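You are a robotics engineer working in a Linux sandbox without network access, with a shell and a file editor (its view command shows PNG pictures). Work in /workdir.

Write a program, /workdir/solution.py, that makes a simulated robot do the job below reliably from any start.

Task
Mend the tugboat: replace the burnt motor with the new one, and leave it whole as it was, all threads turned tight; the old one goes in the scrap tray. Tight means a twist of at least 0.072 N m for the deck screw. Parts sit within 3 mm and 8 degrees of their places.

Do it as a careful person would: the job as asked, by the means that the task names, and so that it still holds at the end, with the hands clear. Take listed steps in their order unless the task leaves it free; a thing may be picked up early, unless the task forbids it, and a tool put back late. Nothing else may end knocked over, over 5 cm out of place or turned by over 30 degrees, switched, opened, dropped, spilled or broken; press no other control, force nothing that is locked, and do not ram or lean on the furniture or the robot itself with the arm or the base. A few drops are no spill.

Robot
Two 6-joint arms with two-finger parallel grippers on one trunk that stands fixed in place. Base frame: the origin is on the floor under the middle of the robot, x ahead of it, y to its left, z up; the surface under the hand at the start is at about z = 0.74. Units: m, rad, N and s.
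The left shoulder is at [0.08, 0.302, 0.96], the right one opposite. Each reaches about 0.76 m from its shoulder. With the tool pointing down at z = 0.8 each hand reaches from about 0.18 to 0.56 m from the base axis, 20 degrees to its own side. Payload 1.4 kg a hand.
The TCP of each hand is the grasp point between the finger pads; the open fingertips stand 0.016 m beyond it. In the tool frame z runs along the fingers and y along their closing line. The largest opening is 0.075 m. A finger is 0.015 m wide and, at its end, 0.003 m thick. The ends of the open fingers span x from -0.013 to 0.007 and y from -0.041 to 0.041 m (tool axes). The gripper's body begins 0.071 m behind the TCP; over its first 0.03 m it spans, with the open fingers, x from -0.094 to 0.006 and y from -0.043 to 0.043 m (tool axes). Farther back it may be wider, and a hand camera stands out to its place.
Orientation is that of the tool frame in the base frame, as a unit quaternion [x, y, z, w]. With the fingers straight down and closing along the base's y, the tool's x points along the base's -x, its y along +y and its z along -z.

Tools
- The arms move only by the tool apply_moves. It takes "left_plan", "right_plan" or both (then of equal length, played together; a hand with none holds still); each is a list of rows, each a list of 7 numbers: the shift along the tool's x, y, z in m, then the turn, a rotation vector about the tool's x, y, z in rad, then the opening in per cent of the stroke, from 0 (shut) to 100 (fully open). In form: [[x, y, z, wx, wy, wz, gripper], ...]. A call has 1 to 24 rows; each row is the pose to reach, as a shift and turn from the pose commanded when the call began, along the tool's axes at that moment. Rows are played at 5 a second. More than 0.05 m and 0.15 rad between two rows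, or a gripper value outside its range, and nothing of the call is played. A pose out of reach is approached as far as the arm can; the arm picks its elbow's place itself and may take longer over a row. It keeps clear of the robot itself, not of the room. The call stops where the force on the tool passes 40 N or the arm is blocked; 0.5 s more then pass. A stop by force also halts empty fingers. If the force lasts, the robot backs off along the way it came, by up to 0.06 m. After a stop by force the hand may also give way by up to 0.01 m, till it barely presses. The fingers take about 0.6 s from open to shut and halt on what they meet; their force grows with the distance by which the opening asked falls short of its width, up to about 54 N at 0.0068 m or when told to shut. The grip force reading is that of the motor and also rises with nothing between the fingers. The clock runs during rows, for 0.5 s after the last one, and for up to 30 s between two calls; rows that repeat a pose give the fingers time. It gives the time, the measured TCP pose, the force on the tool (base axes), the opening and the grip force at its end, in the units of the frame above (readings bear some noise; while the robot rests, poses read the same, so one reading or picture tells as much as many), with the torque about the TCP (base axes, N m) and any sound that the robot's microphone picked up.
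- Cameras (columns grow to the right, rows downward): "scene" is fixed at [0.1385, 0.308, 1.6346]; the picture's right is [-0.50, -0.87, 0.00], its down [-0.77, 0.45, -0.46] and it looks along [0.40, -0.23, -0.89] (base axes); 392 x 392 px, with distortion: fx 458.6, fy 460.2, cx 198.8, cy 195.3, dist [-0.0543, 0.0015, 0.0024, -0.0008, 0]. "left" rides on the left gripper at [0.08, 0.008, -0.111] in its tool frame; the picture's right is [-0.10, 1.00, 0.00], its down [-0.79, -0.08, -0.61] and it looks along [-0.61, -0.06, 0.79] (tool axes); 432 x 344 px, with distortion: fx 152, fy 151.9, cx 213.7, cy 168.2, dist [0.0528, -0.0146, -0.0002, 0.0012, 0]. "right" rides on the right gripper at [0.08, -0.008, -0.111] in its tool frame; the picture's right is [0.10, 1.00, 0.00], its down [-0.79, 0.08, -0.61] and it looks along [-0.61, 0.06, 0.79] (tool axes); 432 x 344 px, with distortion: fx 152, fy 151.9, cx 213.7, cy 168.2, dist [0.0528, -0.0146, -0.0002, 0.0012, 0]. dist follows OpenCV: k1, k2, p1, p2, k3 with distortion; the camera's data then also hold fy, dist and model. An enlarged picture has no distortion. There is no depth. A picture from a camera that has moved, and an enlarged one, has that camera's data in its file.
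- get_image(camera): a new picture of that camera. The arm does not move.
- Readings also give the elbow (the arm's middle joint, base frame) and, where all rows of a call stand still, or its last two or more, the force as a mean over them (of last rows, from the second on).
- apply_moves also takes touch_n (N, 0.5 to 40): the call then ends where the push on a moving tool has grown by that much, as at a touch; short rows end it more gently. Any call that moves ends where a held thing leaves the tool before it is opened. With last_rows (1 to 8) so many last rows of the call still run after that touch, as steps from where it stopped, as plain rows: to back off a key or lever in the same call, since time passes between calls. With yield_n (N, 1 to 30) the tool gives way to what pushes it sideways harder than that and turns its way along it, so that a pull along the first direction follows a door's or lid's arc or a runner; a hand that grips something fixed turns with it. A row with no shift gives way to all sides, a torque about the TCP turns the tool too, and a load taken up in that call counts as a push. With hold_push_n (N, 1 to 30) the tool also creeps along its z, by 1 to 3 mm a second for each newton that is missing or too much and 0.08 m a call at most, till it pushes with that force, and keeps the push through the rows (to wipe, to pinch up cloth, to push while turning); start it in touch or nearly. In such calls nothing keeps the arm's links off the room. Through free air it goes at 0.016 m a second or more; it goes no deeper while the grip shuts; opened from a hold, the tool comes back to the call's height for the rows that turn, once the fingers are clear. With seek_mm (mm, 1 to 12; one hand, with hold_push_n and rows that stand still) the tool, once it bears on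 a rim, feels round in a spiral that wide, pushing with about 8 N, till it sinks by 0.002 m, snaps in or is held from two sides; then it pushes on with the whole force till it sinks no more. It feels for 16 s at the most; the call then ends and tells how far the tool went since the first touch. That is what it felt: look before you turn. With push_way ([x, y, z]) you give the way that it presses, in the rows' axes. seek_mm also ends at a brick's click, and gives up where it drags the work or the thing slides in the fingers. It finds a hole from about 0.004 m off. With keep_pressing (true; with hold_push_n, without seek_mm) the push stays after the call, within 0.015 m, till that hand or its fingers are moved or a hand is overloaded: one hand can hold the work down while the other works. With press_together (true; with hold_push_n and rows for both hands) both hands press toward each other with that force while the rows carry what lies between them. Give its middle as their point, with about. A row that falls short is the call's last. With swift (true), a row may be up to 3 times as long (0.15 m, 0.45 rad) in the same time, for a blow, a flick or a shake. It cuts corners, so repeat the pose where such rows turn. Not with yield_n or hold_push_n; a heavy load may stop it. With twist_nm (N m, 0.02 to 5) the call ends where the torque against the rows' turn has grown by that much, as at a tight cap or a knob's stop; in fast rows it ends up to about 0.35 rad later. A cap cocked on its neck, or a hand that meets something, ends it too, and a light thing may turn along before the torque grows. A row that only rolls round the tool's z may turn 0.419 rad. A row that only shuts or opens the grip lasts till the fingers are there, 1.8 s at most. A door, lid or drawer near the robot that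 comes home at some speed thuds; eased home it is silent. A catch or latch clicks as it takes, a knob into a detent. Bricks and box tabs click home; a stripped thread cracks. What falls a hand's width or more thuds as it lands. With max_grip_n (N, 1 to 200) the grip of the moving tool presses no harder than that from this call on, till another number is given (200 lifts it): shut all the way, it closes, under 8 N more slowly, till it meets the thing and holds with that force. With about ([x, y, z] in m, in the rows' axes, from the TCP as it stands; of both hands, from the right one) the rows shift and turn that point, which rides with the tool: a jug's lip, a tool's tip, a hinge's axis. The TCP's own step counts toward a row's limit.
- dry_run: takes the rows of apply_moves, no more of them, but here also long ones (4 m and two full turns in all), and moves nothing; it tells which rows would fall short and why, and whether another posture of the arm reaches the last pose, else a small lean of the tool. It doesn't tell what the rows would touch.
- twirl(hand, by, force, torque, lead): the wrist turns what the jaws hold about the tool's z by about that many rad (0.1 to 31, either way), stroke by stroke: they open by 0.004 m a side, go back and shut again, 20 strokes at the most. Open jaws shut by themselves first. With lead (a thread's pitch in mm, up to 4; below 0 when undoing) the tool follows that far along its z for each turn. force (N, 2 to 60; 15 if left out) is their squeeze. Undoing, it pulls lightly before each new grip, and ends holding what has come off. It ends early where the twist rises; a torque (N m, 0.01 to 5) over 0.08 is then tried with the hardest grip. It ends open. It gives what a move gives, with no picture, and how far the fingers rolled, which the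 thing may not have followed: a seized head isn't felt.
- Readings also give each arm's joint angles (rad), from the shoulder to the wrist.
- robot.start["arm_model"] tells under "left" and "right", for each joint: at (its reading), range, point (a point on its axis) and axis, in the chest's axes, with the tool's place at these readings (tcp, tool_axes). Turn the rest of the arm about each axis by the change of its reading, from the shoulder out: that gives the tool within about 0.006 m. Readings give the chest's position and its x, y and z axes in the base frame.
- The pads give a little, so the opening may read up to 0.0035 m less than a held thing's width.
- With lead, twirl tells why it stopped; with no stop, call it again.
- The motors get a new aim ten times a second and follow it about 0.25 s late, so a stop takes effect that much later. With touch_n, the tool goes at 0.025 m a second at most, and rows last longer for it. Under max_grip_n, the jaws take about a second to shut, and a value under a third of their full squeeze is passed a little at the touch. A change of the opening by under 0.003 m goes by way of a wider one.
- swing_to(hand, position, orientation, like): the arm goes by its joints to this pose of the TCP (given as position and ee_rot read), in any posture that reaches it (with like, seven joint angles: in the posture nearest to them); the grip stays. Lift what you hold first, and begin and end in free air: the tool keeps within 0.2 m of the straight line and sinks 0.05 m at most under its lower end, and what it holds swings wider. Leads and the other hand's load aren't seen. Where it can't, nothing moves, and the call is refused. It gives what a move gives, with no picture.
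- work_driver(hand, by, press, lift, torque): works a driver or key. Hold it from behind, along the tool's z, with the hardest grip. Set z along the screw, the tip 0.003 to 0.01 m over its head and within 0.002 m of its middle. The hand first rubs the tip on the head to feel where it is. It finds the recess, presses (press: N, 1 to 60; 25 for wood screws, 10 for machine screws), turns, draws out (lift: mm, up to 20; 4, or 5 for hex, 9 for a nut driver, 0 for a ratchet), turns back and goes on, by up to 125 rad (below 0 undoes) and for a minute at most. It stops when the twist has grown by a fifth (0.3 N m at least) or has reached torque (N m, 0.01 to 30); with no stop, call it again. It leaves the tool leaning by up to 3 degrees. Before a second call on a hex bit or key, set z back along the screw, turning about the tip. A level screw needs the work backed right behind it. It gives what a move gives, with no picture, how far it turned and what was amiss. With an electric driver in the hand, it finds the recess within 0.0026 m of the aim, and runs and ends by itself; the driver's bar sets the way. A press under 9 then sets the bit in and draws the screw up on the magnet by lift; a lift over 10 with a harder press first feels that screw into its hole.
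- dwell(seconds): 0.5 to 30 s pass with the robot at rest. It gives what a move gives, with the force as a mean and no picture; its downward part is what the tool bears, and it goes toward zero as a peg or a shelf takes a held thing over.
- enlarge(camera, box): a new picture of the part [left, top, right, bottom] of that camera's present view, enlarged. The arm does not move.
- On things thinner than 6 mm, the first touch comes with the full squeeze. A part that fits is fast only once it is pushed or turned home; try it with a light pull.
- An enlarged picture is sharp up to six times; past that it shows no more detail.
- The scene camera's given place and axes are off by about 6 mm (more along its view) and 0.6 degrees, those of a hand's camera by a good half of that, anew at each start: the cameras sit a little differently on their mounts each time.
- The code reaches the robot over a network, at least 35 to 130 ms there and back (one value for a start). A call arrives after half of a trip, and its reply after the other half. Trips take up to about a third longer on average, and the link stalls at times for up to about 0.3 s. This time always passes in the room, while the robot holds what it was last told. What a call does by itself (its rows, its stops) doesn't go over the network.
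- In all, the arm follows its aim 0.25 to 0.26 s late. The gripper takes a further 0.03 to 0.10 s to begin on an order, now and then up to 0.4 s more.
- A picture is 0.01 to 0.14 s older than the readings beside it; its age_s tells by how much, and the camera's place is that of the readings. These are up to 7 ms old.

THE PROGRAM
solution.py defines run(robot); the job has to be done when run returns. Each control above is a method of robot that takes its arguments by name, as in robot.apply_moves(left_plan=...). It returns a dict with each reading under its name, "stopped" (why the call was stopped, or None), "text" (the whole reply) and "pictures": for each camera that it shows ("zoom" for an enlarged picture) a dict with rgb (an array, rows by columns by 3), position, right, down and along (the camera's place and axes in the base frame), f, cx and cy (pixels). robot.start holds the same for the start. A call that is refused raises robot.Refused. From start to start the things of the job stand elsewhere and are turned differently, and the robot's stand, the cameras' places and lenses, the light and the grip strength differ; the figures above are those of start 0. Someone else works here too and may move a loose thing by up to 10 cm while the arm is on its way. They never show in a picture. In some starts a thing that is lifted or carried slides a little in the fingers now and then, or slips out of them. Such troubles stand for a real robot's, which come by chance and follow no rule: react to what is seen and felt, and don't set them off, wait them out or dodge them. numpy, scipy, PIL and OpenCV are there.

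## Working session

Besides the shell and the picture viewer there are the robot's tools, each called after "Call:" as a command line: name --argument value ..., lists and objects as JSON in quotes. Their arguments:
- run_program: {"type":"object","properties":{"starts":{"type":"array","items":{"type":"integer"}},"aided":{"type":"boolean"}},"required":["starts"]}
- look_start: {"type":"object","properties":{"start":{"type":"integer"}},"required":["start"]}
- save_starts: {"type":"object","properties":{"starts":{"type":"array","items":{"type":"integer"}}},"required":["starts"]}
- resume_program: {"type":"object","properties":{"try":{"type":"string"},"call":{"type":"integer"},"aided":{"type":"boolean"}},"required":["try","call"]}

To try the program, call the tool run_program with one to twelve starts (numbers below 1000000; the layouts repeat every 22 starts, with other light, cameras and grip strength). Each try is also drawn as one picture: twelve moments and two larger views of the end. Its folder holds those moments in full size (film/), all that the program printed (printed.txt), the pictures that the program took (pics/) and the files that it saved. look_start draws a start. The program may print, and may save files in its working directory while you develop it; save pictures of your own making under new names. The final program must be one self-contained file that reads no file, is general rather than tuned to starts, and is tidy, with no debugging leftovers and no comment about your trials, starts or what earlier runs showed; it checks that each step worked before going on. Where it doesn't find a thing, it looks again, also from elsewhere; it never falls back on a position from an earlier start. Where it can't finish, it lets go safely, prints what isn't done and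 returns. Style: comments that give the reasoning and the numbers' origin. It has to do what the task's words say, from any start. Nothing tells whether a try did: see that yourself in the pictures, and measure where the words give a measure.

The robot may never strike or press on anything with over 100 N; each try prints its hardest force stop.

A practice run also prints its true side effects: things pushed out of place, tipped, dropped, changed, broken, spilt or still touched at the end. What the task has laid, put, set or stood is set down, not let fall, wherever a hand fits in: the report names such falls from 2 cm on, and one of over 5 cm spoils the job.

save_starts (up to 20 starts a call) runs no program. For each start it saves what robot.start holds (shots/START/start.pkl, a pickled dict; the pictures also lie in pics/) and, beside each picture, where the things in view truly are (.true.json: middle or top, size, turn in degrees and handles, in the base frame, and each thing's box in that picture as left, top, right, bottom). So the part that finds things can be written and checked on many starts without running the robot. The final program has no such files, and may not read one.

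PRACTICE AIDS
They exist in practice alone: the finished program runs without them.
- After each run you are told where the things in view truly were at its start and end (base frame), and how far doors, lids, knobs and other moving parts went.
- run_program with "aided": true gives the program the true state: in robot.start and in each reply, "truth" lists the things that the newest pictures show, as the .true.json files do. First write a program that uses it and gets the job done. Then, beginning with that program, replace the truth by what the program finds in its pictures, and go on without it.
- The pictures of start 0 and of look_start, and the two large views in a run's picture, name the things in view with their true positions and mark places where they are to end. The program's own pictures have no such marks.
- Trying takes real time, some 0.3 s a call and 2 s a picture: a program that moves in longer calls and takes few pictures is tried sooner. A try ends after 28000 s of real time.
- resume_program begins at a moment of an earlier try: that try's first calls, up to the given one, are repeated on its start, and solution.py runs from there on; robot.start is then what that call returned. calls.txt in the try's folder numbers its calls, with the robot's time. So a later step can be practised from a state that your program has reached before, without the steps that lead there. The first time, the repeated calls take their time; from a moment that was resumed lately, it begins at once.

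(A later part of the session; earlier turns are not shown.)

View /workdir/runs/071_start81/film.png

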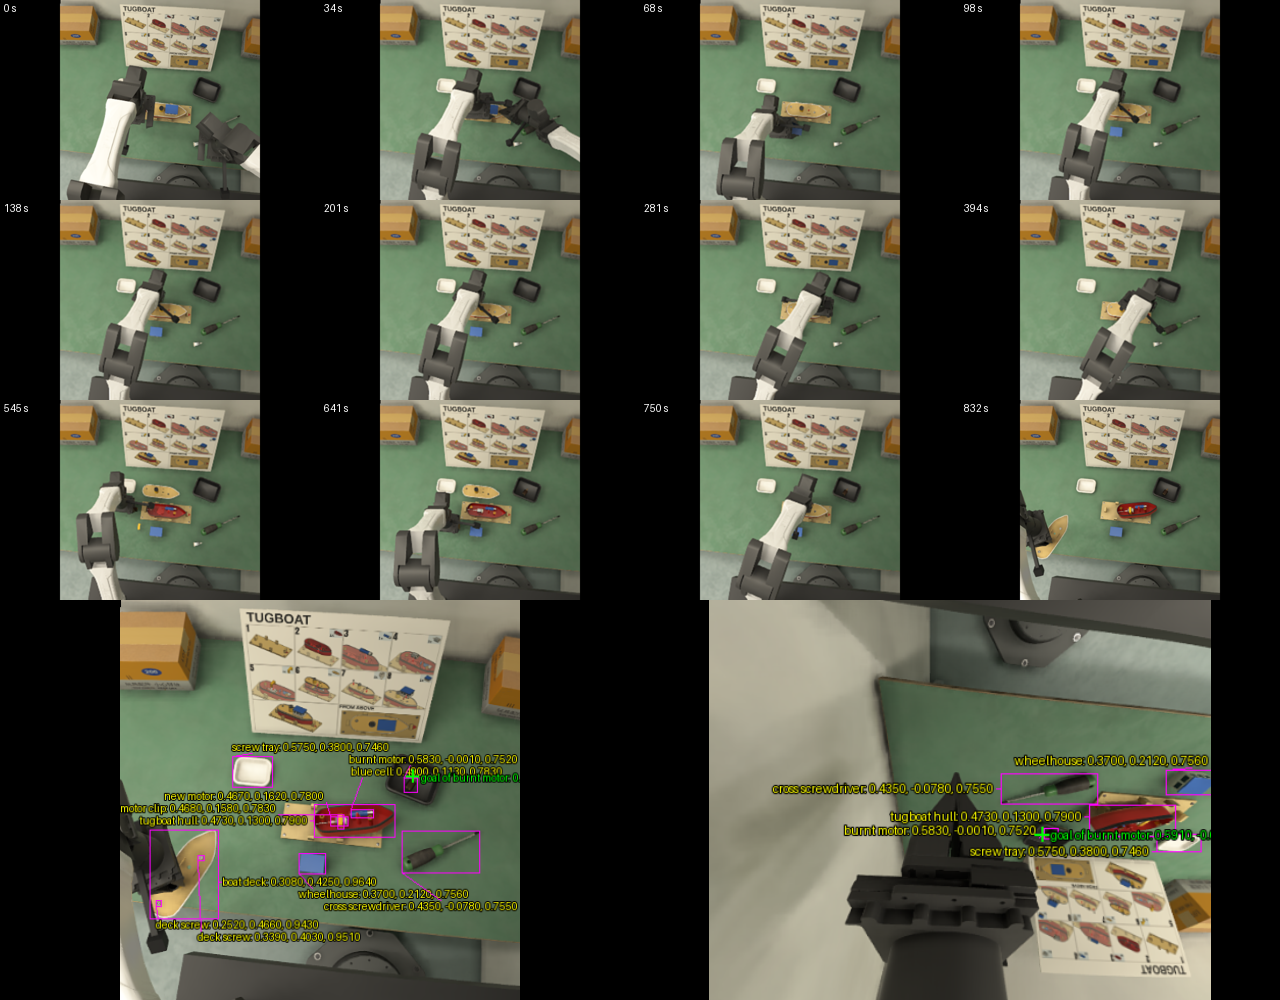

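View /workdir/runs/071_start90/film.png

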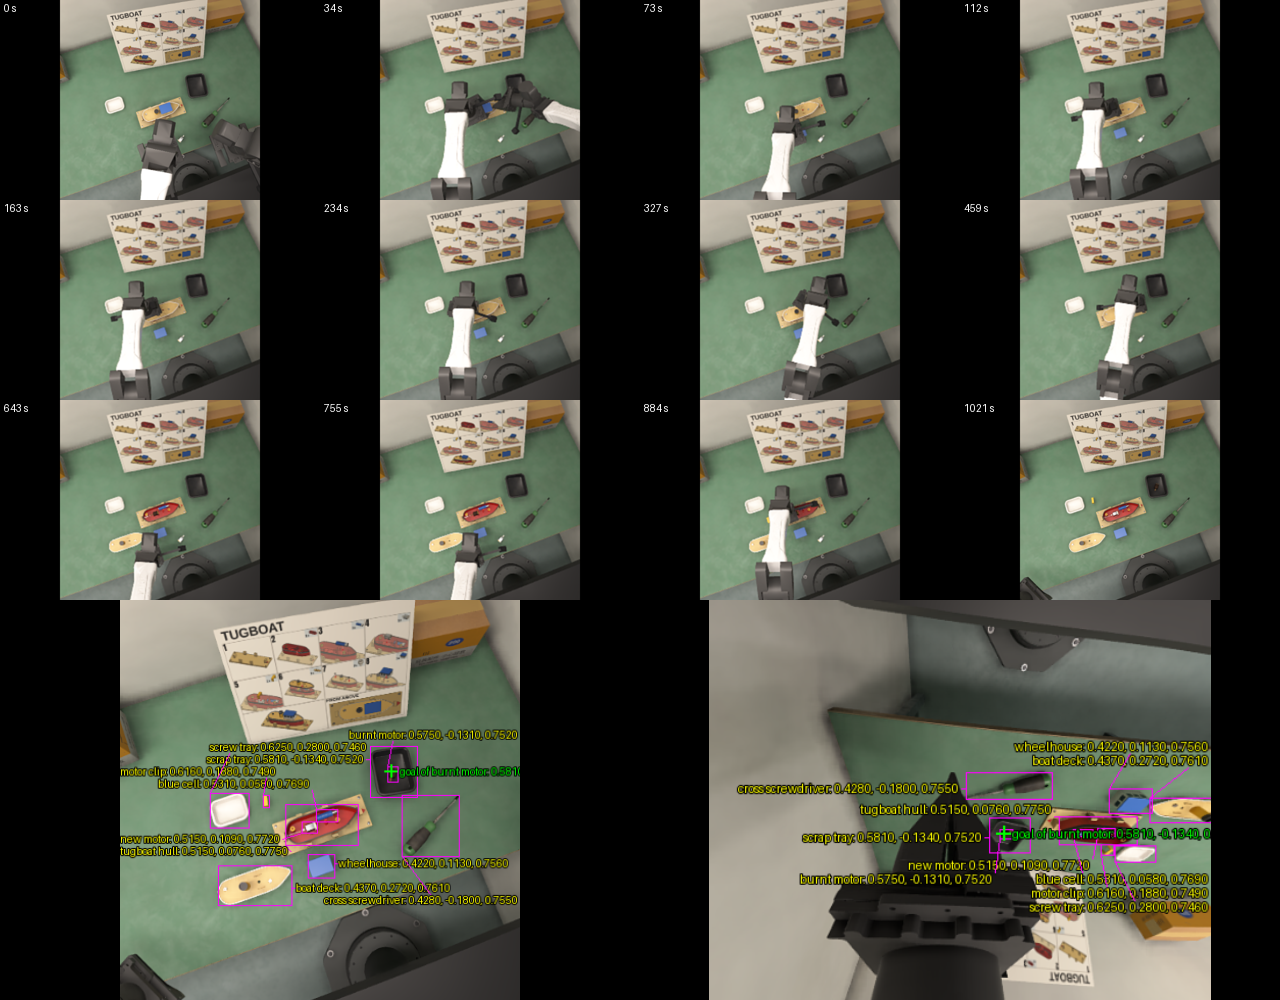

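```bash
cd /workdir/runs/071_start81; ls; ls pics | tail -40 | tr '\n' ' '; tail -90 calls.txt | cut -c1-220
```

```text
calls.txt
film
film.png
pics
printed.txt
solution.py
546_zoom.json 546_zoom.png 550_zoom.json 550_zoom.png 555_zoom.json 555_zoom.png 556_zoom.json 556_zoom.png 557_zoom.json 557_zoom.png 561_zoom.json 561_zoom.png 562_zoom.json 562_zoom.png 563_zoom.json 563_zoom.png 566_zoom.json 566_zoom.png 567_zoom.json 567_zoom.png 568_zoom.json 568_zoom.png 571_zoom.json 571_zoom.png 572_zoom.json 572_zoom.png 573_zoom.json 573_zoom.png 577_zoom.json 577_zoom.png 578_zoom.json 578_zoom.png 579_zoom.json 579_zoom.png 582_zoom.json 582_zoom.png 583_zoom.json 583_zoom.png 584_zoom.json 584_zoom.png 448 717.5 s apply_moves
449 718.7 s apply_moves
450 720.9 s apply_moves
451 721.1 s dry_run
452 722.1 s apply_moves
453 722.1 s enlarge
454 723.9 s enlarge
455 725.5 s apply_moves
456 725.5 s enlarge
457 728.1 s apply_moves
458 729.2 s apply_moves
459 730.8 s apply_moves
460 730.9 s enlarge
461 733.4 s apply_moves
462 734.5 s apply_moves
463 736.1 s apply_moves
464 736.2 s enlarge
465 738.6 s apply_moves
466 739.8 s apply_moves
467 741.9 s apply_moves
468 742.2 s dry_run
469 743.2 s apply_moves
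470 743.2 s enlarge
471 744.8 s enlarge
472 746.4 s apply_moves
473 746.4 s enlarge
474 748.5 s apply_moves
475 749.6 s apply_moves
476 751.2 s apply_moves
477 751.3 s enlarge
478 753.8 s apply_moves
479 754.9 s apply_moves
480 756.5 s apply_moves
481 756.6 s enlarge
482 759.0 s apply_moves
483 760.1 s apply_moves
484 762.3 s apply_moves
485 762.5 s dry_run
486 763.5 s apply_moves
487 763.5 s enlarge
488 765.1 s enlarge
489 766.5 s apply_moves
490 766.5 s enlarge
491 768.8 s apply_moves
492 769.9 s apply_moves
493 771.5 s apply_moves
494 771.6 s enlarge
495 773.8 s apply_moves
496 775.0 s apply_moves
497 776.6 s apply_moves
498 776.6 s enlarge
499 779.0 s apply_moves
500 780.1 s apply_moves
501 780.5 s dry_run
502 783.5 s apply_moves
503 783.5 s enlarge
504 783.6 s enlarge
505 784.3 s enlarge
506 784.9 s dry_run
507 789.1 s apply_moves
508 789.2 s enlarge
509 789.9 s enlarge
510 791.4 s enlarge
511 792.3 s dry_run
512 794.1 s apply_moves
513 794.2 s enlarge
514 794.8 s enlarge
515 795.1 s enlarge
516 795.9 s dry_run
517 799.1 s apply_moves
518 799.2 s enlarge
519 799.8 s enlarge
520 801.4 s enlarge
521 802.2 s dry_run
522 807.6 s apply_moves
523 812.8 s apply_moves
524 812.9 s enlarge
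525 813.4 s enlarge
526 814.6 s enlarge
527 815.2 s dry_run
528 816.8 s apply_moves
529 816.9 s enlarge
530 817.5 s enlarge
531 818.7 s enlarge
532 819.5 s dry_run
533 825.0 s apply_moves
534 830.3 s apply_moves
535 831.1 s apply_moves
536 831.2 s dry_run
537 832.2 s apply_moves
```

```bash
cd /workdir/runs/071_start81; cat /workdir/dev/mont.py; ls pics/*.png | awk -F/ '{print $2}' | awk -F_ '$1>=440' | tr '\n' ' '; sed -n 405,448p calls.txt | tr '\n' ';'; cat /workdir/dev/src/g_job.py
```

```text
import sys
from PIL import Image, ImageDraw
def mont(files,out,cols=4,scale=1.0):
    ims=[Image.open(f).convert('RGB') for f in files]
    ims=[i.resize((int(i.width*scale),int(i.height*scale)),Image.LANCZOS) if scale!=1 else i for i in ims]
    w=max(i.width for i in ims);h=max(i.height for i in ims)
    rows=(len(ims)+cols-1)//cols
    W=Image.new('RGB',(w*cols,h*rows))
    for k,i in enumerate(ims):
        W.paste(i,(w*(k%cols),h*(k//cols)))
        ImageDraw.Draw(W).text((w*(k%cols)+3,h*(k//cols)+3),'/'.join(files[k].split('/')[-3::2]),fill=(255,0,255))
    W.save(out)
if __name__=='__main__':
    mont(sys.argv[4:],sys.argv[1],int(sys.argv[2]),float(sys.argv[3]))
441_zoom.png 445_zoom.png 458_zoom.png 459_zoom.png 463_zoom.png 468_zoom.png 471_zoom.png 472_zoom.png 474_zoom.png 483_zoom.png 484_zoom.png 486_zoom.png 487_zoom.png 489_zoom.png 493_zoom.png 498_zoom.png 504_zoom.png 505_zoom.png 507_zoom.png 511_zoom.png 515_zoom.png 521_zoom.png 522_zoom.png 524_zoom.png 529_zoom.png 533_zoom.png 539_zoom.png 540_zoom.png 542_zoom.png 546_zoom.png 550_zoom.png 555_zoom.png 556_zoom.png 557_zoom.png 561_zoom.png 562_zoom.png 563_zoom.png 566_zoom.png 567_zoom.png 568_zoom.png 571_zoom.png 572_zoom.png 573_zoom.png 577_zoom.png 578_zoom.png 579_zoom.png 582_zoom.png 583_zoom.png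 584_zoom.png 405 664.8 s apply_moves;406 667.0 s apply_moves;407 667.6 s dry_run;408 671.4 s apply_moves;409 671.4 s enlarge;410 672.1 s enlarge;411 673.5 s apply_moves;412 674.9 s apply_moves;413 675.0 s enlarge;414 677.0 s apply_moves;415 678.7 s apply_moves;416 680.7 s apply_moves;417 682.9 s apply_moves;418 682.9 s enlarge;419 683.3 s dry_run;420 685.9 s apply_moves;421 685.9 s enlarge;422 686.8 s enlarge;423 688.4 s apply_moves;424 688.5 s enlarge;425 690.3 s apply_moves;426 691.5 s apply_moves;427 692.8 s apply_moves;428 695.0 s apply_moves;429 696.0 s apply_moves;430 696.9 s apply_moves;431 698.1 s apply_moves;432 698.9 s apply_moves;433 698.9 s enlarge;434 699.2 s enlarge;435 701.5 s apply_moves;436 701.5 s enlarge;437 703.2 s enlarge;438 704.6 s apply_moves;439 704.7 s enlarge;440 707.1 s apply_moves;441 708.2 s apply_moves;442 709.8 s apply_moves;443 709.9 s enlarge;444 712.1 s apply_moves;445 713.3 s apply_moves;446 714.9 s apply_moves;447 714.9 s enlarge;448 717.5 s apply_moves;

# ------------------------------------------------------------------------------------------------------------ the job

class Job(Handler):
    LEANS = (20, 28)  # degrees; the first keeps the fingers' slanted backs off the funnel, the second reaches farther
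    SCREW_OPENING = 20  # clear of the 8 mm head and of the deck's rim, 15 mm from the aft screw
    SCREW_POINT = TIP + (3, 0, 0)  # of the leaning fingertips, the part that comes lowest
    THREAD = 1800  # degrees from free to seated: 4 mm of thread with a pitch of 0.8 mm
    FULL_GRIP = 200  # lifts the limit on the grip

    def __init__(self, robot):
        super().__init__(robot)
        self.lean, self.seated = self.LEANS[0], {}  # how high each screw's head was seen before it was undone
        self.engaged = set(SCREWS)  # those that may be in their threads
        self.driven = {screw: 0. for screw in SCREWS}  # degrees clockwise since it was last seated or free
        self.idle = {screw: [] for screw in SCREWS}  # twists read while it ran free
        self.missing = None  # a part that has slipped out and is not yet found, and where the fingers then were

    def begin(self):
        for arm in (self.right, self.left):
            self.rest(arm)
        if self.hull is None:
            self.find_stand()
        for arm in (self.right, self.left):
            arm.calibrate()
        self.survey()
        for name in ('scrap tray', 'new motor'):
            self.find(name)

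    # Screws

    def on_screw(self, screw, yaw, z):
        return tool_at(apply(self.hull, (*SCREWS[screw], z)), down(yaw, self.lean), self.SCREW_POINT)

    def reach_screw(self, screw):
        """Bring the left hand over a screw. Returns the yaws, at most 150 degrees apart, between which it can turn."""
        for self.lean in self.LEANS:
            good = [yaw for yaw in range(-120, 91, 5) if self.left.margin(self.on_screw(screw, yaw, 56)) > .11]
            yaws = max(np.split(good, np.flatnonzero(np.diff(good) > 5) + 1), key=len)
            if len(yaws) > 22:
                break
        if len(yaws) < 13:
            raise Failed(f'the left hand cannot turn the {screw} screw')
        middle, half = yaws.mean(), min(np.ptp(yaws), 150) / 2
        self.travel(self.left, self.on_screw(screw, middle, 90), self.SCREW_OPENING)
        self.look(self.left)
        self.left.move(self.on_screw(screw, middle, 68), 10)
        return middle - half, middle + half

    def arc(self, screw, start, end, z, step=8.):
        count = int(np.ceil(abs(end - start) / step))
        return [self.on_screw(screw, yaw, z) for yaw in np.linspace(start, end, 1 + count)[1:]]

    def hop(self, screw, yaw):
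        """Lift the open fingers clear of the head and turn them to this yaw."""
        arm, now = self.left, hand_yaw(self.left.aim)
        poses = [self.on_screw(screw, now, z) for z in (58, 64, 66) if z > apply(arm.aim, self.SCREW_POINT)[2]]
        arm.follow(poses + self.arc(screw, now, yaw, 66, 19) + [self.on_screw(screw, yaw, 63)], swift=True)

    def straddle(self, screw, yaw, z, look):
        """Come down round a screw's head with the fingers open."""
        arm = self.left
        self.hop(screw, yaw)
        if look and not self.look(arm) and not self.look(arm):
            raise Failed('the boat is not to be seen sitting in its stand')
        arm.follow([self.on_screw(screw, yaw, z + dz) for dz in (6, 3, 1, 0, 0)], free=False)

    def stroke(self, screw, end, force, **options):
        """Grip a screw's head, turn to this yaw while pressing down, and let go.

        Returns the twist against the fingers at the end, or None if they did not get there holding the head.
        """
        arm, twist = self.left, None
        arm.jaws(0, force)
        before = arm.true
        if 6 < arm.gap < 10:  # the head is 8 mm wide
            z = min(apply(arm.aim, self.SCREW_POINT)[2] + 1, apply(before, self.SCREW_POINT)[2])
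            if arm.follow(self.arc(screw, hand_yaw(arm.aim), end, z), 4.5, free=False, **options):
                twist = arm.value('torque')[2]
            self.driven[screw] -= np.degrees(difference(before, arm.true)[5])
        self.note('turned', screw, abs(np.degrees(difference(before, arm.true)[5])), twist or 0)
        arm.jaws(self.SCREW_OPENING)
        return twist

    def head_height(self, screw, yaw):
        """How high a screw's head is: where the line of sight to it passes the screw's axis. None if it isn't seen."""
        arm, axis = self.left, np.array(SCREWS[screw])
        for turn in (0, -25, -50):
            self.hop(screw, yaw + turn)
            self.look(arm)
            cap = Body(SCREW_CAP, self.hull @ level(*axis, 57), (1, 1, 0, 0, 0, 0))
            view = arm.shoot(cap.T[:3, 3], 14)
            view.place_body(cap, 5, [cap.T])
            view.fit([cap], spans=(6, 4, 3, 2))
            eye, place = apply(inv(self.hull), [view.camera[:3, 3], cap.T[:3, 3]])
            ray = place - eye
            nearest = eye + ray * ((axis - eye[:2]) @ ray[:2]) / (ray[:2] @ ray[:2])
            self.note('head', screw, cap.share, nearest)
            if cap.share > .4 and np.linalg.norm(nearest[:2] - axis) < 2.5:
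                return nearest[2]
        raise Failed(f'the {screw} screw is not to be seen in its hole')

    def undo(self, screw):
        """Turn a screw out of its thread; it stays standing in the deck's hole, its head 4 mm higher."""
        low, high = self.reach_screw(screw)
        self.seated.setdefault(screw, self.head_height(screw, high))
        twist, needed = 0, self.THREAD + 100
        for count in range(60):
            self.straddle(screw, low, 53, count % 4 == 0 or twist is None)
            twist = self.stroke(screw, high, self.FULL_GRIP if self.driven[screw] > -200 else 25)
            turned = -self.driven[screw]
            if turned > needed:
                short = self.seated[screw] + 4 - self.head_height(screw, high)
                # The two heights may be 1.3 mm off together; more of that is granted the longer it has been turned.
                if short < 1.3 * turned / self.THREAD:
                    self.driven[screw] = 0
                    self.engaged.discard(screw)
                    return self.rise(self.left)
                needed = turned + min(short, 4) / 4 * self.THREAD
                if needed > 3 * self.THREAD:
                    break
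        raise Failed(f'the {screw} screw does not come loose')

    def run_in(self, screw, low, high):
        """Turn a screw in until it begins to resist. The twists read on the way are those of the joints' friction."""
        twist = 0
        for count in range(40):
            share = self.driven[screw] / self.THREAD
            self.straddle(screw, high, max(53, 55.5 - 4 * share), count % 4 == 0 or twist is None)
            twist = self.stroke(screw, low, 25 if share < .75 else self.FULL_GRIP, twist_nm=.07)
            if share < .75 and twist is not None:
                self.idle[screw].append(twist)
            elif share > 1.3 or share >= .75 and (twist is None or twist > np.median(self.idle[screw]) + .07):
                return
        raise Failed(f'the {screw} screw does not run in')

    def tighten(self, screw):
        """Run a screw in, then go on by 40 degrees at a time until the twist has twice been 0.11 N m over the idle one.

        That is the 0.072 asked for plus the scatter of the readings. The twist grows by about 0.04 with each stroke.
        Longer ones won't do: once the pads slip, at 0.1 to 0.2 N m, they roll along the head and drag the boat.
        """
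        low, high = self.reach_screw(screw)
        self.run_in(screw, low, high)
        arm, twists = self.left, []
        while sum(twist > np.median(self.idle[screw]) + .11 for twist in twists) < 2:
            if len(twists) > 30:
                raise Failed(f'the {screw} screw does not go tight')
            self.straddle(screw, low, 53, True)
            deck = apply(arm.true, self.SCREW_POINT)[2]  # fingertips that drag on it shift the boat
            arm.follow([self.on_screw(screw, low, deck + 1)] * 2, free=False)
            arm.jaws(15)  # to pass inside the deck's rim
            arm.follow(self.arc(screw, low, low + 40, deck + 1) + [self.on_screw(screw, low + 40, deck - 1)] * 2,
                       free=False)
            twists.append(self.stroke(screw, low, self.FULL_GRIP) or 0)
        if self.driven[screw] < .9 * self.THREAD and self.head_height(screw, high) > self.seated[screw] + 2:
            raise Failed(f'the {screw} screw jams before it is down')
        print(f'The {screw} screw is tight at {max(twists) - np.median(self.idle[screw]):.2f} N m.')
        self.rise(arm)

    # Parts

    def take_off(self, name):
        """The deck needs both screws free. If the hull comes up with it, they are not, and all is set back down."""
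        arm = self.left
        while name == 'deck' and self.engaged:
            self.undo(min(self.engaged))
        if not super().take_off(name) and name == 'deck':
            arm.move(self.hull @ HOME[name] @ arm.grip.pose, 2, free=False)
            arm.press(2)
            arm.release()
            self.fitted.add(name)
            self.engaged = set(SCREWS)
            raise Failed('the hull comes up with the deck')

    def remove(self, name):
        if name in self.fitted:
            self.take_off(name)
        if self.left.load:
            self.park(self.left, [(self.left, self.left.grip)])

    def scrap_motor(self):
        if 'burnt motor' in self.fitted:
            self.take_off('burnt motor')
        if not self.scrapped():
            self.scrap()

    def scrapped(self):
        if 'burnt motor' not in self.loose:
            return False
        place = apply(inv(self.loose['scrap tray']), self.loose['burnt motor'][:3, 3])
        return (np.abs(place[:2]) < TRAY_FLOOR[1, :2]).all()

    def inspect(self, name):
        """Look how a part sits on the boat, and note it unless that is safely within the 3 mm and 8 degrees asked."""
        self.look(self.left)
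        seat = self.seat_of(self.left, name)
        self.note('seat', name, seat is not None and difference(HOME[name], seat))
        if seat is None:
            raise Failed(f'the {name} is not to be seen in its place')
        shift, turn = miss(seat, HOME[name])
        print(f'The {name} sits {shift:.1f} mm and {turn:.1f} degrees from its place.')
        if shift > 2.7 or turn > 7:
            self.crooked[name] = seat

    def install(self, name):
        """Fetch a part and put it on; take it off again as long as it does not sit right."""
        for count in range(7):
            if name in self.crooked:
                self.take_off(name)
            if name not in self.fitted:
                self.fetch(name, lambda: self.home_ways(name))
                if self.put_on(name, count < 2):
                    return print(f'The {name} has snapped home.')
            if self.left.load:  # laid down, it can be taken with a fresh grip
                self.park(self.left, self.home_ways(name))
                continue
            self.inspect(name)
            if name not in self.crooked:
                return
        raise Failed(f'the {name} does not sit in its place')

    def install_clip(self):
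        """If the clip has fallen over, it is first taken in a way that lets it be stood on its feet."""
        arms = (self.left, self.right)
        if 'toppled clip' in [*self.loose, *(arm.load[0] for arm in arms if arm.load)]:
            ways = [(arm, grip) for arm, grip in product(arms, RIGHTING)
                    if self.parking('clip', arm, RIGHTING[grip], self.home_ways('clip')) is not None]
            arm = self.fetch('toppled clip', lambda: ways)
            arm.load, arm.taken, arm.grip = ('clip', arm.load[1] @ TOPPLE), arm.taken @ TOPPLE, RIGHTING[arm.grip]
        self.install('clip')

    # Mishaps

    def recover(self):
        """Get the hands into the open, and find a part that has slipped out: back on the boat, or on the table."""
        for arm in self.out:
            if arm.load and arm.gap < arm.grip.width - 3.5:
                self.missing = 'clip' if arm.load[0] in CLIPS else arm.load[0], apply(arm.true, TIP)
                arm.release()
            if apply(arm.true, TIP)[2] < 100:
                self.rise(arm, 35)
        self.release_boat()
        if self.missing is None:
            return
        (name, place), arm, seat = self.missing, self.left, None
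        if (np.abs(place[:2]) < STAND.corners[:, :2].max(0) + 10).all():
            self.travel(arm, raised(self.hull @ HOME[name] @ self.home_ways(name)[0][1].pose, self.HOVER), 54)
            self.look(arm)
            seat = self.seat_of(arm, name, True)
        if seat is None:
            self.fitted.discard(name)
            self.find(name)
        elif name == 'deck' and miss(seat, HOME[name])[0] < 2.7:  # back in its seat, its screws may catch their threads
            self.fitted.add(name)
            self.engaged = set(SCREWS)
        else:  # however well it lies, it has not been pressed home
            self.fitted.add(name)
            self.crooked[name] = seat
        self.missing = None

    def give_up(self):
        """Leave things safe: the boat let go, any part laid down, and the arms drawn back."""
        actions = [self.release_boat]
        for arm in (self.left, self.right):
            actions += [lambda arm=arm: arm.load and self.park(arm, [(arm, arm.grip)]), lambda arm=arm: self.rest(arm)]
        for action in actions:
            try:
                action()
            except (Failed, self.link.robot.Refused) as error:
                print(f'While drawing back: {error}')

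    def attempt(self, text, step):
        for count in range(4):
            try:
                if count:
                    self.recover()
                step()
                return True
            except (Failed, self.link.robot.Refused) as error:
                print(f'While trying to {text}: {error}')
        return False

    def note(self, *a):
        pass

    def steps(self):
        return [('find the boat, the tray and the new motor', self.begin),
                ('take the wheelhouse off', lambda: self.remove('wheelhouse')),
                ('undo the aft screw', lambda: self.undo('aft')),
                ('undo the fore screw', lambda: self.undo('fore')),
                ('take the deck off', lambda: self.remove('deck')),
                ('take the clip off', lambda: self.remove('clip')),
                ('put the burnt motor in the scrap tray', self.scrap_motor),
                ('put the new motor in', lambda: self.install('new motor')),
                ('put the clip on', self.install_clip),
                ('put the deck on', lambda: self.install('deck')),
                ('tighten the aft screw', lambda: self.tighten('aft')),
                ('tighten the fore screw', lambda: self.tighten('fore')),
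                ('put the wheelhouse on', lambda: self.install('wheelhouse')),
                ('move the hands clear', lambda: self.rest(self.left))]
```

```bash
cat /workdir/dev/src/f_parts.py
```

```text
# ------------------------------------------------------------------------------------------------- handling the parts

class Grip:
    """One way to hold a part: the fingertips' place on it, the hand's yaw and pitch, and its width there."""

    def __init__(self, place, yaw, pitch, width, opening, force, in_boat=True, skew=0):
        self.place, self.width, self.opening, self.force, self.in_boat = place, width, opening, force, in_boat
        self.skew, self.pose = skew, tool_at(place, down(yaw + skew, pitch))  # of the tool, in the part's frame


def motor_grips():
    """Across the can, aft of the cradle's tabs, or (on the table only) from end to end. The tips clear the ground.

    Far out the hand has to lean along the arm, however the motor lies; a skew grip then serves to bring it nearer.
    """
    for pitch, yaw in product((0, -10, 10, 20, -20, 30, 40, 46, 50, 53), (90, -90, 0, 180)):
        z = -4 + 4 * abs(np.sin(np.radians(pitch)))
        if yaw % 180 == 0:
            yield Grip((0, 6, z), yaw, pitch, 37, 52, 15, False)
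            continue
        yield Grip((0, 3.5, z), yaw, pitch, 19.3, 32, 25, -10 <= pitch <= 20 if yaw == 90 else 10 <= pitch <= 30)
        for skew, side in product((15, 28, 38, 46, 55, 63, 72), (1, -1)) if pitch >= 30 else ():
            yield Grip((0, skew / 16, z), yaw, pitch, 19.3, 46 + skew / 8, 25, False, skew * side)


# A toppled clip is taken with the hand leaning to one side, and stands once the hand leans to the other. Towards the
# camera it can lean by 50 degrees and clear the table, the other way by 40. Here are those grips, lying and standing.
RIGHTING = {Grip((0, 0, 6.5), yaw, pitch, 26.4, 36, 20): Grip((0, 1.5, 9), yaw, pitch - yaw, 26.4, 36, 20)
            for yaw, pitch in ((90, 50), (-90, -40))}
# The first grips of the snap-fit parts leave room for the right hand on the bow.
GRIPS = {'wheelhouse': [Grip((0, -10, 17), yaw, pitch, 39, 54, 30) for yaw, pitch in (
             (90, -20), (90, -10), (90, -30), (-90, 15), (-90, 30), (-90, 40), (90, 0), (90, 15), (90, 30), (-90, 0))],
         'deck': [Grip((*FUNNEL, 23), yaw, pitch, 20, 36, 30)
                  for yaw, pitch in product((0, -30, 30, -60, 60, 90, -90), (20, 30, 5))],
         'clip': [Grip((0, 0, 9), yaw, pitch, 26.4, 36, 20) for yaw, pitch in (
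             (90, 0), (90, -10), (90, -20), (-90, 0), (-90, 10), (-90, 20), (-90, 30), (90, 10), (90, 20), (90, 30))],
         'toppled clip': [Grip((0, -2, 4.5), yaw, pitch, 26.4, 36, 20)
                          for pitch, yaw in product((0, 20, -20, 35), (90, -90))] + list(RIGHTING),
         'new motor': list(motor_grips()), 'burnt motor': list(motor_grips())}
# Where on the hull, and with what lean, the right hand keeps the boat down while these parts are pulled.
SNAP_FITS = {'wheelhouse': ((0, -57, 52), 55), 'clip': ((-2, -31, 50), 62)}


def backed(T, distance):
    """The tool pose drawn back along its fingers."""
    return T @ pose((0, 0, -distance))


class Handler(Bench):
    """Takes parts off the boat, lays them down, picks them up and puts them on."""
    HOVER = 50  # above a part's grip or seat: where the hand arrives, clear of everything on the boat
    LOW_HOVER = 36  # the same on the table, clear of the part itself and of the tray's rim

    def __init__(self, robot):
        super().__init__(robot)
        self.holding = None  # the right hand's pose while it keeps the boat down

    def aim_at(self, arm, goal):
        """Come down in stages to a pose in the air near the boat, which may depend on what the looks show."""
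        for _ in range(3):
            way = between(arm.aim, raised(goal(), 16), 10) + [raised(goal(), dz) for dz in (13, 10, 10)]
            arm.follow(way, free=False)
            seen = self.look(arm)
            arm.creep(raised(goal(), 5))
            arm.creep(goal())
            if seen and np.linalg.norm(arm.astray[:2]) < 1.5:
                return
        if not seen:
            raise Failed(f'the {arm.name} hand does not make out the boat')

    def hold_boat(self, place, lean):
        """Press the right hand's shut fingertips on the boat, leaning far over to leave room for the left hand."""
        arm = self.right
        choices = [tool_at(apply(self.hull, place), down(yaw, lean) @ rot(UP * np.pi / 2)) for yaw in (55, 45, 65)]
        T = next((T for T in choices if arm.margin(T, raised(T, 45)) > .05), None)
        if T is None:
            raise Failed('the right hand does not reach the boat')
        self.out.discard(arm)
        self.swing(arm, backed(raised(T, 30), 25), 0)
        self.look(arm)
        self.aim_at(arm, lambda: raised(T, 10))
        arm.move(raised(T, -2), 3, free=False)
        arm.press(8)
        self.holding = T
        arm.press(22, 8)

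    def release_boat(self):
        if self.holding is not None:
            T, self.holding = self.holding, None
            self.right.follow([raised(T, z) for z in (0, 5, 10, 17)] + [backed(raised(T, 25), d) for d in (0, 12, 25)])
            self.rest(self.right)

    def close_on(self, arm, name, grip, where):
        """Shut the fingers on a part that stands at this pose. Returns whether they hold it."""
        arm.jaws(0, grip.force)
        extra = arm.gap - grip.width
        if not -3.5 < extra < 3.5 + abs(grip.skew) / 3:
            arm.jaws(grip.opening)
            return False
        # The fingers bring it to their middle and turn it their way, but for 4 degrees to each mm of extra width.
        T = inv(arm.true) @ where @ level(yaw=grip.skew - np.clip(grip.skew, -4 * abs(extra), 4 * abs(extra)))
        T[1, 3] -= apply(T, grip.place)[1]
        arm.load, arm.grip, arm.taken = (name, T), grip, T
        return True

    def check_load(self, arm):
        """Measure how the part sits in the fingers. Returns whether it is still much as it was taken.

        Each measurement starts from that pose, so that their errors do not add up. A part can only slide along the
        pads, mostly downward, and tip about the closing line; such poses have to fit clearly better to be believed.
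        """
        name, T, best, seen = arm.load[0], arm.taken, .3, 20
        view = arm.lens.shoot(arm.eye, apply(arm.load[1], SHAPES[name].corners), 16,
                              [Body(hand_shape(arm.gap), np.eye(4))])
        for tilts in ((), (0,), np.linspace(.12, .48, 4), np.linspace(-.12, -.48, 4)):
            body = Body(SHAPES[name], T, (1.2, 1.2, 2.5, .04, .04, .06))
            if len(tilts):
                view.place_body(body, 12, [tool_at(TIP + sink * UP, rot([0, tilt, 0])) @ T
                                           for tilt, sink in product(tilts, range(-1, 12, 3))])
            view.fit([body], spans=(14, 9, 6, 4, 3, 2))
            seen = max(seen, body.seen)  # so that a pose gains nothing by hiding its edges behind the fingers
            if body.matched / seen > best and abs(body.T[1, 3] - T[1, 3]) < 3:
                best, arm.load = body.matched / seen + .14, (name, body.T)
            if best > .86:
                break
        self.note('load', name, round(best - .14, 2), difference(T, arm.load[1]))
        return best > .55 and (np.array(miss(T, arm.load[1])) < (4.5, 8)).all()

    def rise(self, arm, height=30):
        """Go straight up by this much, or as far as the arm reaches."""
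        poses = [raised(arm.aim, dz) for dz in (3, 6, 10, 15, *np.linspace(22, height, 3), height)]
        poses = [T for T in poses if arm.chain.margin(arm.joints(T, arm.planned)[0]) > arm.OVERREACH + .01]
        if poses:
            arm.follow(poses)

    # Choosing grips and places

    def ease(self, arm, grip, T, heights=None):
        """The arm's joint margin for a part at T, or -1 if the hand would touch something there."""
        if heights is not None and self.clearance(T @ grip.pose, hand_points(grip.opening), heights) < 0:
            return -1
        tool = T @ (inv(arm.load[1]) if arm.load and grip is arm.grip else grip.pose)
        return arm.margin(tool, raised(tool, self.HOVER if heights is None else self.LOW_HOVER))

    def home_ways(self, name):
        """The grips with which the left hand can work on a part at its place in the boat, the least cramped first."""
        eases = {grip: min(self.ease(self.left, grip, HOME[name]), .12) for grip in GRIPS[name] if grip.in_boat}
        least = max(.03, .7 * max(eases.values()))
        grips = sorted((grip for grip in eases if eases[grip] > least), key=lambda grip: -eases[grip])
        if not grips:
            raise Failed(f'the left hand does not reach the place of the {name}')
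        return [(self.left, grip) for grip in grips]

    def access(self, name, T, way, heights):
        """The ease of taking a loose part at T; it is slight where the boat would hide the part from the hand."""
        arm, grip = way
        eye = apply(raised(T @ grip.pose, self.LOW_HOVER), arm.eye[:3, 3])
        hidden = self.boat().hides(apply(T, SHAPES[name].corners), eye, 0).mean() > .4
        return min(self.ease(arm, grip, T, heights), .06 if hidden else .2)

    def takers(self, name, ways, tried):
        """The ways, not yet tried twice, in which a loose part can be taken: straight grips and bent arms first."""
        heights = self.heights([name])
        eases = {way: self.access(name, self.loose[name], way, heights) for way in ways if tried.count(way) < 2}
        return sorted((way for way in eases if eases[way] > .05), key=lambda way: abs(way[1].skew) / 100 - eases[way])

    def parking(self, name, arm, grip, ways, barred=()):
        """A pose on the bare mat, near the boat, where this arm and grip can lay a part for one of the ways."""
        shape, heights, free = SHAPES[name], self.heights([name]), self.chart.bare.copy()
        for body in self.known([name]):
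            free &= ~self.chart.cover(apply(body.T, body.shape.corners), 0 if body.shape is STAND else 22)
        room = self.chart.distance(free)
        points = np.r_[shape.corners, box((-18, 0, 18), (-18, 0, 18), (0,)) + grip.place]
        turns = (0, 20, -20, 45, -45, 90, -90) if name in ('wheelhouse', 'deck', 'clip') else range(-150, 181, 30)
        spots = [(np.hypot(x + 40, y - 40) + abs(turn), x, y, turn)
                 for x, y, turn in product(range(-190, 150, 16), range(-300, 250, 16), turns)
                 if room[self.chart.cells(np.array([x, y]))] > 20
                 and all(np.hypot(*(place - (x, y))) > 50 for place in barred)]
        for _, x, y, turn in sorted(spots):
            T = level(x, y, -shape.corners[:, 2].min(), turn)
            if (room[self.chart.cells(apply(T, points))].min() > 14 and self.ease(arm, grip, T, heights) > .12
                    and any(self.access(name, T, way, heights) > .12 for way in ways)):
                return T
        return None

    def tray_spot(self, arm, grip):
        """A pose in the scrap tray, as near its middle as may be, where this arm and grip can lay the burnt motor.

        The hand reaches farther if the motor comes down on one end; the other end then drops by 15 mm at most.
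        """
        tray, heights = self.loose['scrap tray'], self.heights(['burnt motor'])
        outward = unit(tray[:2, 3] - arm.shoulder[:2])
        for shift, tilt, turn in product((0, 12), (0, .2, .4), (0, 20, -20, 45, -45, 70, -70)):
            T = level(*(tray[:2, 3] - shift * outward), 0, bearing(outward) + turn - hand_yaw(grip.pose))
            T = T @ pose(R=rot(-tilt * grip.pose[:3, 1]))
            T = raised(T, TRAY_FLOOR[0, 2] - apply(T, BURNT_MOTOR.corners)[:, 2].min())
            if self.ease(arm, grip, T, heights) > .1:
                return T
        return None

    # On the table

    def lay_down(self, arm, T):
        """Lower the load from just above until it stands at T, let go and rise.

        The height may be several mm off, so the hand goes on until it lags by more than friction accounts for.
        """
        name, G = arm.load[0], inv(arm.load[1])
        arm.follow(between(arm.aim, raised(T @ G, 12), 7) + between(raised(T @ G, 12), T @ G, 2), free=False)
        for _ in range(7):
            if arm.astray[2] < -2.4:
                break
            arm.move(raised(arm.aim, -2), 1, free=False)
        self.note('laid', name)
        if arm.true[2, 3] > (T @ G)[2, 3] + 14:
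            self.rise(arm)
            raise Blocked(f'the hand is stopped too high to let the {name} go')
        arm.press(2)
        self.loose[name] = level(*(arm.true @ inv(G))[:2, 3], T[2, 3], heading(arm.true @ inv(G)))
        arm.release()
        self.rise(arm, self.LOW_HOVER - 4)

    def park(self, arm, ways):
        """Lay the load on the mat, where it can be taken again in one of these ways.

        The place is chosen afresh after a look from above it; those that the hand does not get to are left out.
        """
        name, chosen, barred = arm.load[0], None, []
        for _ in range(16):
            T = self.parking(name, arm, arm.grip, ways, barred)
            if T is None:
                break
            hover = raised(T @ inv(arm.load[1]), self.LOW_HOVER)
            try:
                if chosen is not None and miss(T, chosen)[0] < 35 and miss(T, chosen)[1] < 25:
                    if arm.meets([hover, raised(hover, -self.LOW_HOVER - 8)]):
                        raise Blocked('the robot is in the way')
                    arm.move(hover)
                    return self.lay_down(arm, T)
                chosen = T
                self.travel(arm, hover)
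                self.check_load(arm)
                self.look(arm)
                self.chart.add(arm.shoot(screens=self.screens(arm)), self.known())
            except Blocked:
                barred.append(T[:2, 3])
                chosen = None
        raise Failed(f'there is no place to put the {name} down')

    def pick_up(self, name, arm, grip, again):
        """Take a loose part, unless it turns out to lie elsewhere; then its new place is noted.

        From a low angle as few as four in ten of its edges may show. That will do once it has been looked for again.
        """
        likeness = .36 if again else self.LIKENESS

        def goal(height=0):
            return raised(self.loose[name] @ grip.pose, height)
        self.travel(arm, goal(self.LOW_HOVER), grip.opening)
        self.look(arm)
        if not self.locate(arm, name, 16, likeness):
            return self.find(name)
        if self.ease(arm, grip, self.loose[name], self.heights([name])) < .02:
            return None
        arm.move(goal(32), 8)
        arm.creep(goal(24))
        if not self.locate(arm, name, 6, likeness):
            return self.find(name)
        arm.creep(goal(14))
        arm.creep(goal())
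        if self.close_on(arm, name, grip, self.loose[name]):
            self.chart.bare |= self.chart.cover(apply(self.loose.pop(name), SHAPES[name].corners), 15)
        self.rise(arm, self.LOW_HOVER - 4)
        return self.check_load(arm) if arm.load else self.find(name)

    def fetch(self, name, wanted):
        """Get a part into a hand in one of the ways that wanted() lists, laying it elsewhere first if need be."""
        tried = []
        for _ in range(10):
            ways, arm = wanted(), next((arm for arm in (self.left, self.right) if arm.load), None)
            if arm and (arm, arm.grip) in ways:
                return arm
            if arm:
                self.park(arm, ways)
                tried = []
                continue
            if name not in self.loose:
                raise Failed(f'the {name} turns out to lie on another side')
            way = next(iter(self.takers(name, ways, tried)), None)
            if way is None:
                others = self.takers(name, list(product((self.left, self.right), GRIPS[name])), tried)
                way = next((way for way in others if self.parking(name, *way, ways) is not None), None)
            if way is None:
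                self.find(name)
                raise Failed(f'neither hand can take the {name} where it lies')
            try:
                self.pick_up(name, *way, bool(tried))
            except Blocked:
                tried.append(way)
            tried.append(way)
        raise Failed(f'the {name} could not be picked up')

    def scrap(self):
        """Lay the burnt motor in the scrap tray; where the left hand does not reach that, the right one takes over."""
        def wanted():
            holder = [(arm, arm.grip) for arm in (self.left, self.right) if arm.load]
            return ([way for way in holder if self.tray_spot(*way) is not None]
                    or [way for way in product((self.left, self.right), GRIPS['burnt motor'])
                        if way[1].opening < 40 and self.tray_spot(*way) is not None])
        for _ in range(6):
            arm = self.fetch('burnt motor', wanted)
            T, before = self.tray_spot(arm, arm.grip), self.loose['scrap tray']
            self.travel(arm, raised(T @ inv(arm.load[1]), self.LOW_HOVER))
            self.check_load(arm)
            self.look(arm)
            if not self.locate(arm, 'scrap tray', 25):
                self.find('scrap tray')
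                continue
            T = pose(self.loose['scrap tray'][:3, 3] - before[:3, 3]) @ T
            if arm.margin(raised(T @ inv(arm.load[1]), self.LOW_HOVER)) > .02:
                arm.move(raised(T @ inv(arm.load[1]), self.LOW_HOVER - 4), 8)
                return self.lay_down(arm, T)
        raise Failed('the hand does not get to the scrap tray')

    # On the boat

    def pull(self, arm):
        """Pull a snap fit apart, harder by steps; they let go at 10 to 12 N. Returns whether it did."""
        self.link.heard, height = '', arm.true[2, 3]
        for force in (8, 12, 16, 20, 24):
            arm.press(-force, 4 - force)
            if 'pop' in self.link.heard or arm.true[2, 3] > height + 6:
                return True
        return False

    def take_off(self, name):
        """Pull a part straight up off the boat with the left hand; against a snap fit the right one keeps the boat.

        Returns whether the boat is then seen to have stayed in its stand.
        """
        (arm, grip), seat = self.home_ways(name)[0], self.crooked.get(name, HOME[name])
        if miss(seat, HOME[name])[1] > 20 or self.ease(arm, grip, seat) < .03:  # the hand cannot lean like the part
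            seat = tool_at(apply(seat, grip.place), HOME[name][:3, :3], grip.place)

        def goal(height=0):
            return raised(self.hull @ seat @ grip.pose, height)
        self.travel(arm, goal(self.HOVER), grip.opening)
        self.look(arm)
        if name in SNAP_FITS:
            self.hold_boat(*SNAP_FITS[name])
        for _ in range(3):
            self.aim_at(arm, lambda: goal(24))
            arm.creep(goal(), 5)
            if self.close_on(arm, name, grip, self.hull @ seat) and (name not in SNAP_FITS or self.pull(arm)):
                break
            arm.release()
            self.rise(arm, 40)
        else:
            raise Failed(f'the {name} does not come off')
        self.fitted.remove(name)
        self.crooked.pop(name, None)
        arm.follow(between(arm.aim, goal(14), 3) + [goal(height) for height in (19, 25, 31, 38, 38)], free=False)
        self.release_boat()
        self.check_load(arm)
        return self.look(arm) or self.look(arm)

    def seat_of(self, arm, name, fallen=False):
        """The pose in the hull of a part that is at or near its place, by a hand's camera; None if it isn't seen.

        One that has fallen may lie 20 mm off and lean. The hull hides half of the edges of the small parts, while its
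        bare rim passes for half of the deck's.
        """
        others = [(SHAPES[n], HOME[n]) for n in self.fitted - {name} if name != 'wheelhouse' or n == 'deck']
        screens = [*arm.screens(), *self.screens(arm), Body(CLOSED_HULL, self.hull, riders=others)]
        start, best = self.hull @ HOME[name], (.7 if name == 'deck' else .45, None)
        view = arm.shoot(apply(start, SHAPES[name].corners), 26 if fallen else 14, screens)
        for reach, height in product((0, 22) if fallen else (0,), (0, 4, 8, 14) if fallen else (0, 4, 8)):
            body = Body(SHAPES[name], raised(start, height), (2, 2, 2, .08, .08, .08))
            if reach:
                view.place_body(body, reach, [body.T @ pose(R=rot([0, roll, yaw]))
                                              for roll, yaw in product(np.linspace(-.4, .4, 5), (-.2, 0, .2))])
            view.fit([body], spans=(14, 9, 6, 4, 3, 2))
            if body.share > best[0] + reach / 200:  # the wider the search, the better a look-alike may fit
                best = body.share + .05, inv(self.hull) @ body.T
        return best[1]

    def put_on(self, name, wary):
        """Lower the load into its place, press it home and let go. Returns whether it was heard to snap in.

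        It stays in the hand if it twice comes to rest too high or, when wary, if it has slid or fails to snap.
        """
        arm, clear = self.left, 10 if 'motor' in name else 16  # mm above its seat at which it begins to enter

        def goal(height=0):
            return raised(self.hull @ HOME[name], height) @ inv(arm.load[1])

        def loose():
            return name in SNAP_FITS and 'snap' not in self.link.heard
        self.travel(arm, goal(self.HOVER - 5))
        for _ in range(2):
            self.look(arm)
            if not self.check_load(arm) and wary:
                break
            self.aim_at(arm, lambda: goal(clear + 3))
            self.link.heard, force = '', 0
            arm.creep(goal(clear - 3), 2)
            arm.move(goal(), 2, free=False)
            self.note('down', name)
            while force < (24 if loose() else 8):
                arm.press(force + 4, force)
                force += 4
            for start in (force, 2):  # a part that was pressed askew may only snap once the hand eases off
                arm.press(2, start)
            snapped = name in SNAP_FITS and not loose()
            if not snapped:
                self.look(arm)
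                self.check_load(arm)
            self.note('pressed', name, difference(self.hull @ HOME[name], arm.true @ arm.load[1]))
            if snapped or arm.true[2, 3] < goal(2.7)[2, 3] and not (wary and loose()):
                arm.release()
                self.fitted.add(name)
                self.rise(arm, 40)
                return snapped
            self.rise(arm, 36)
        return False
```

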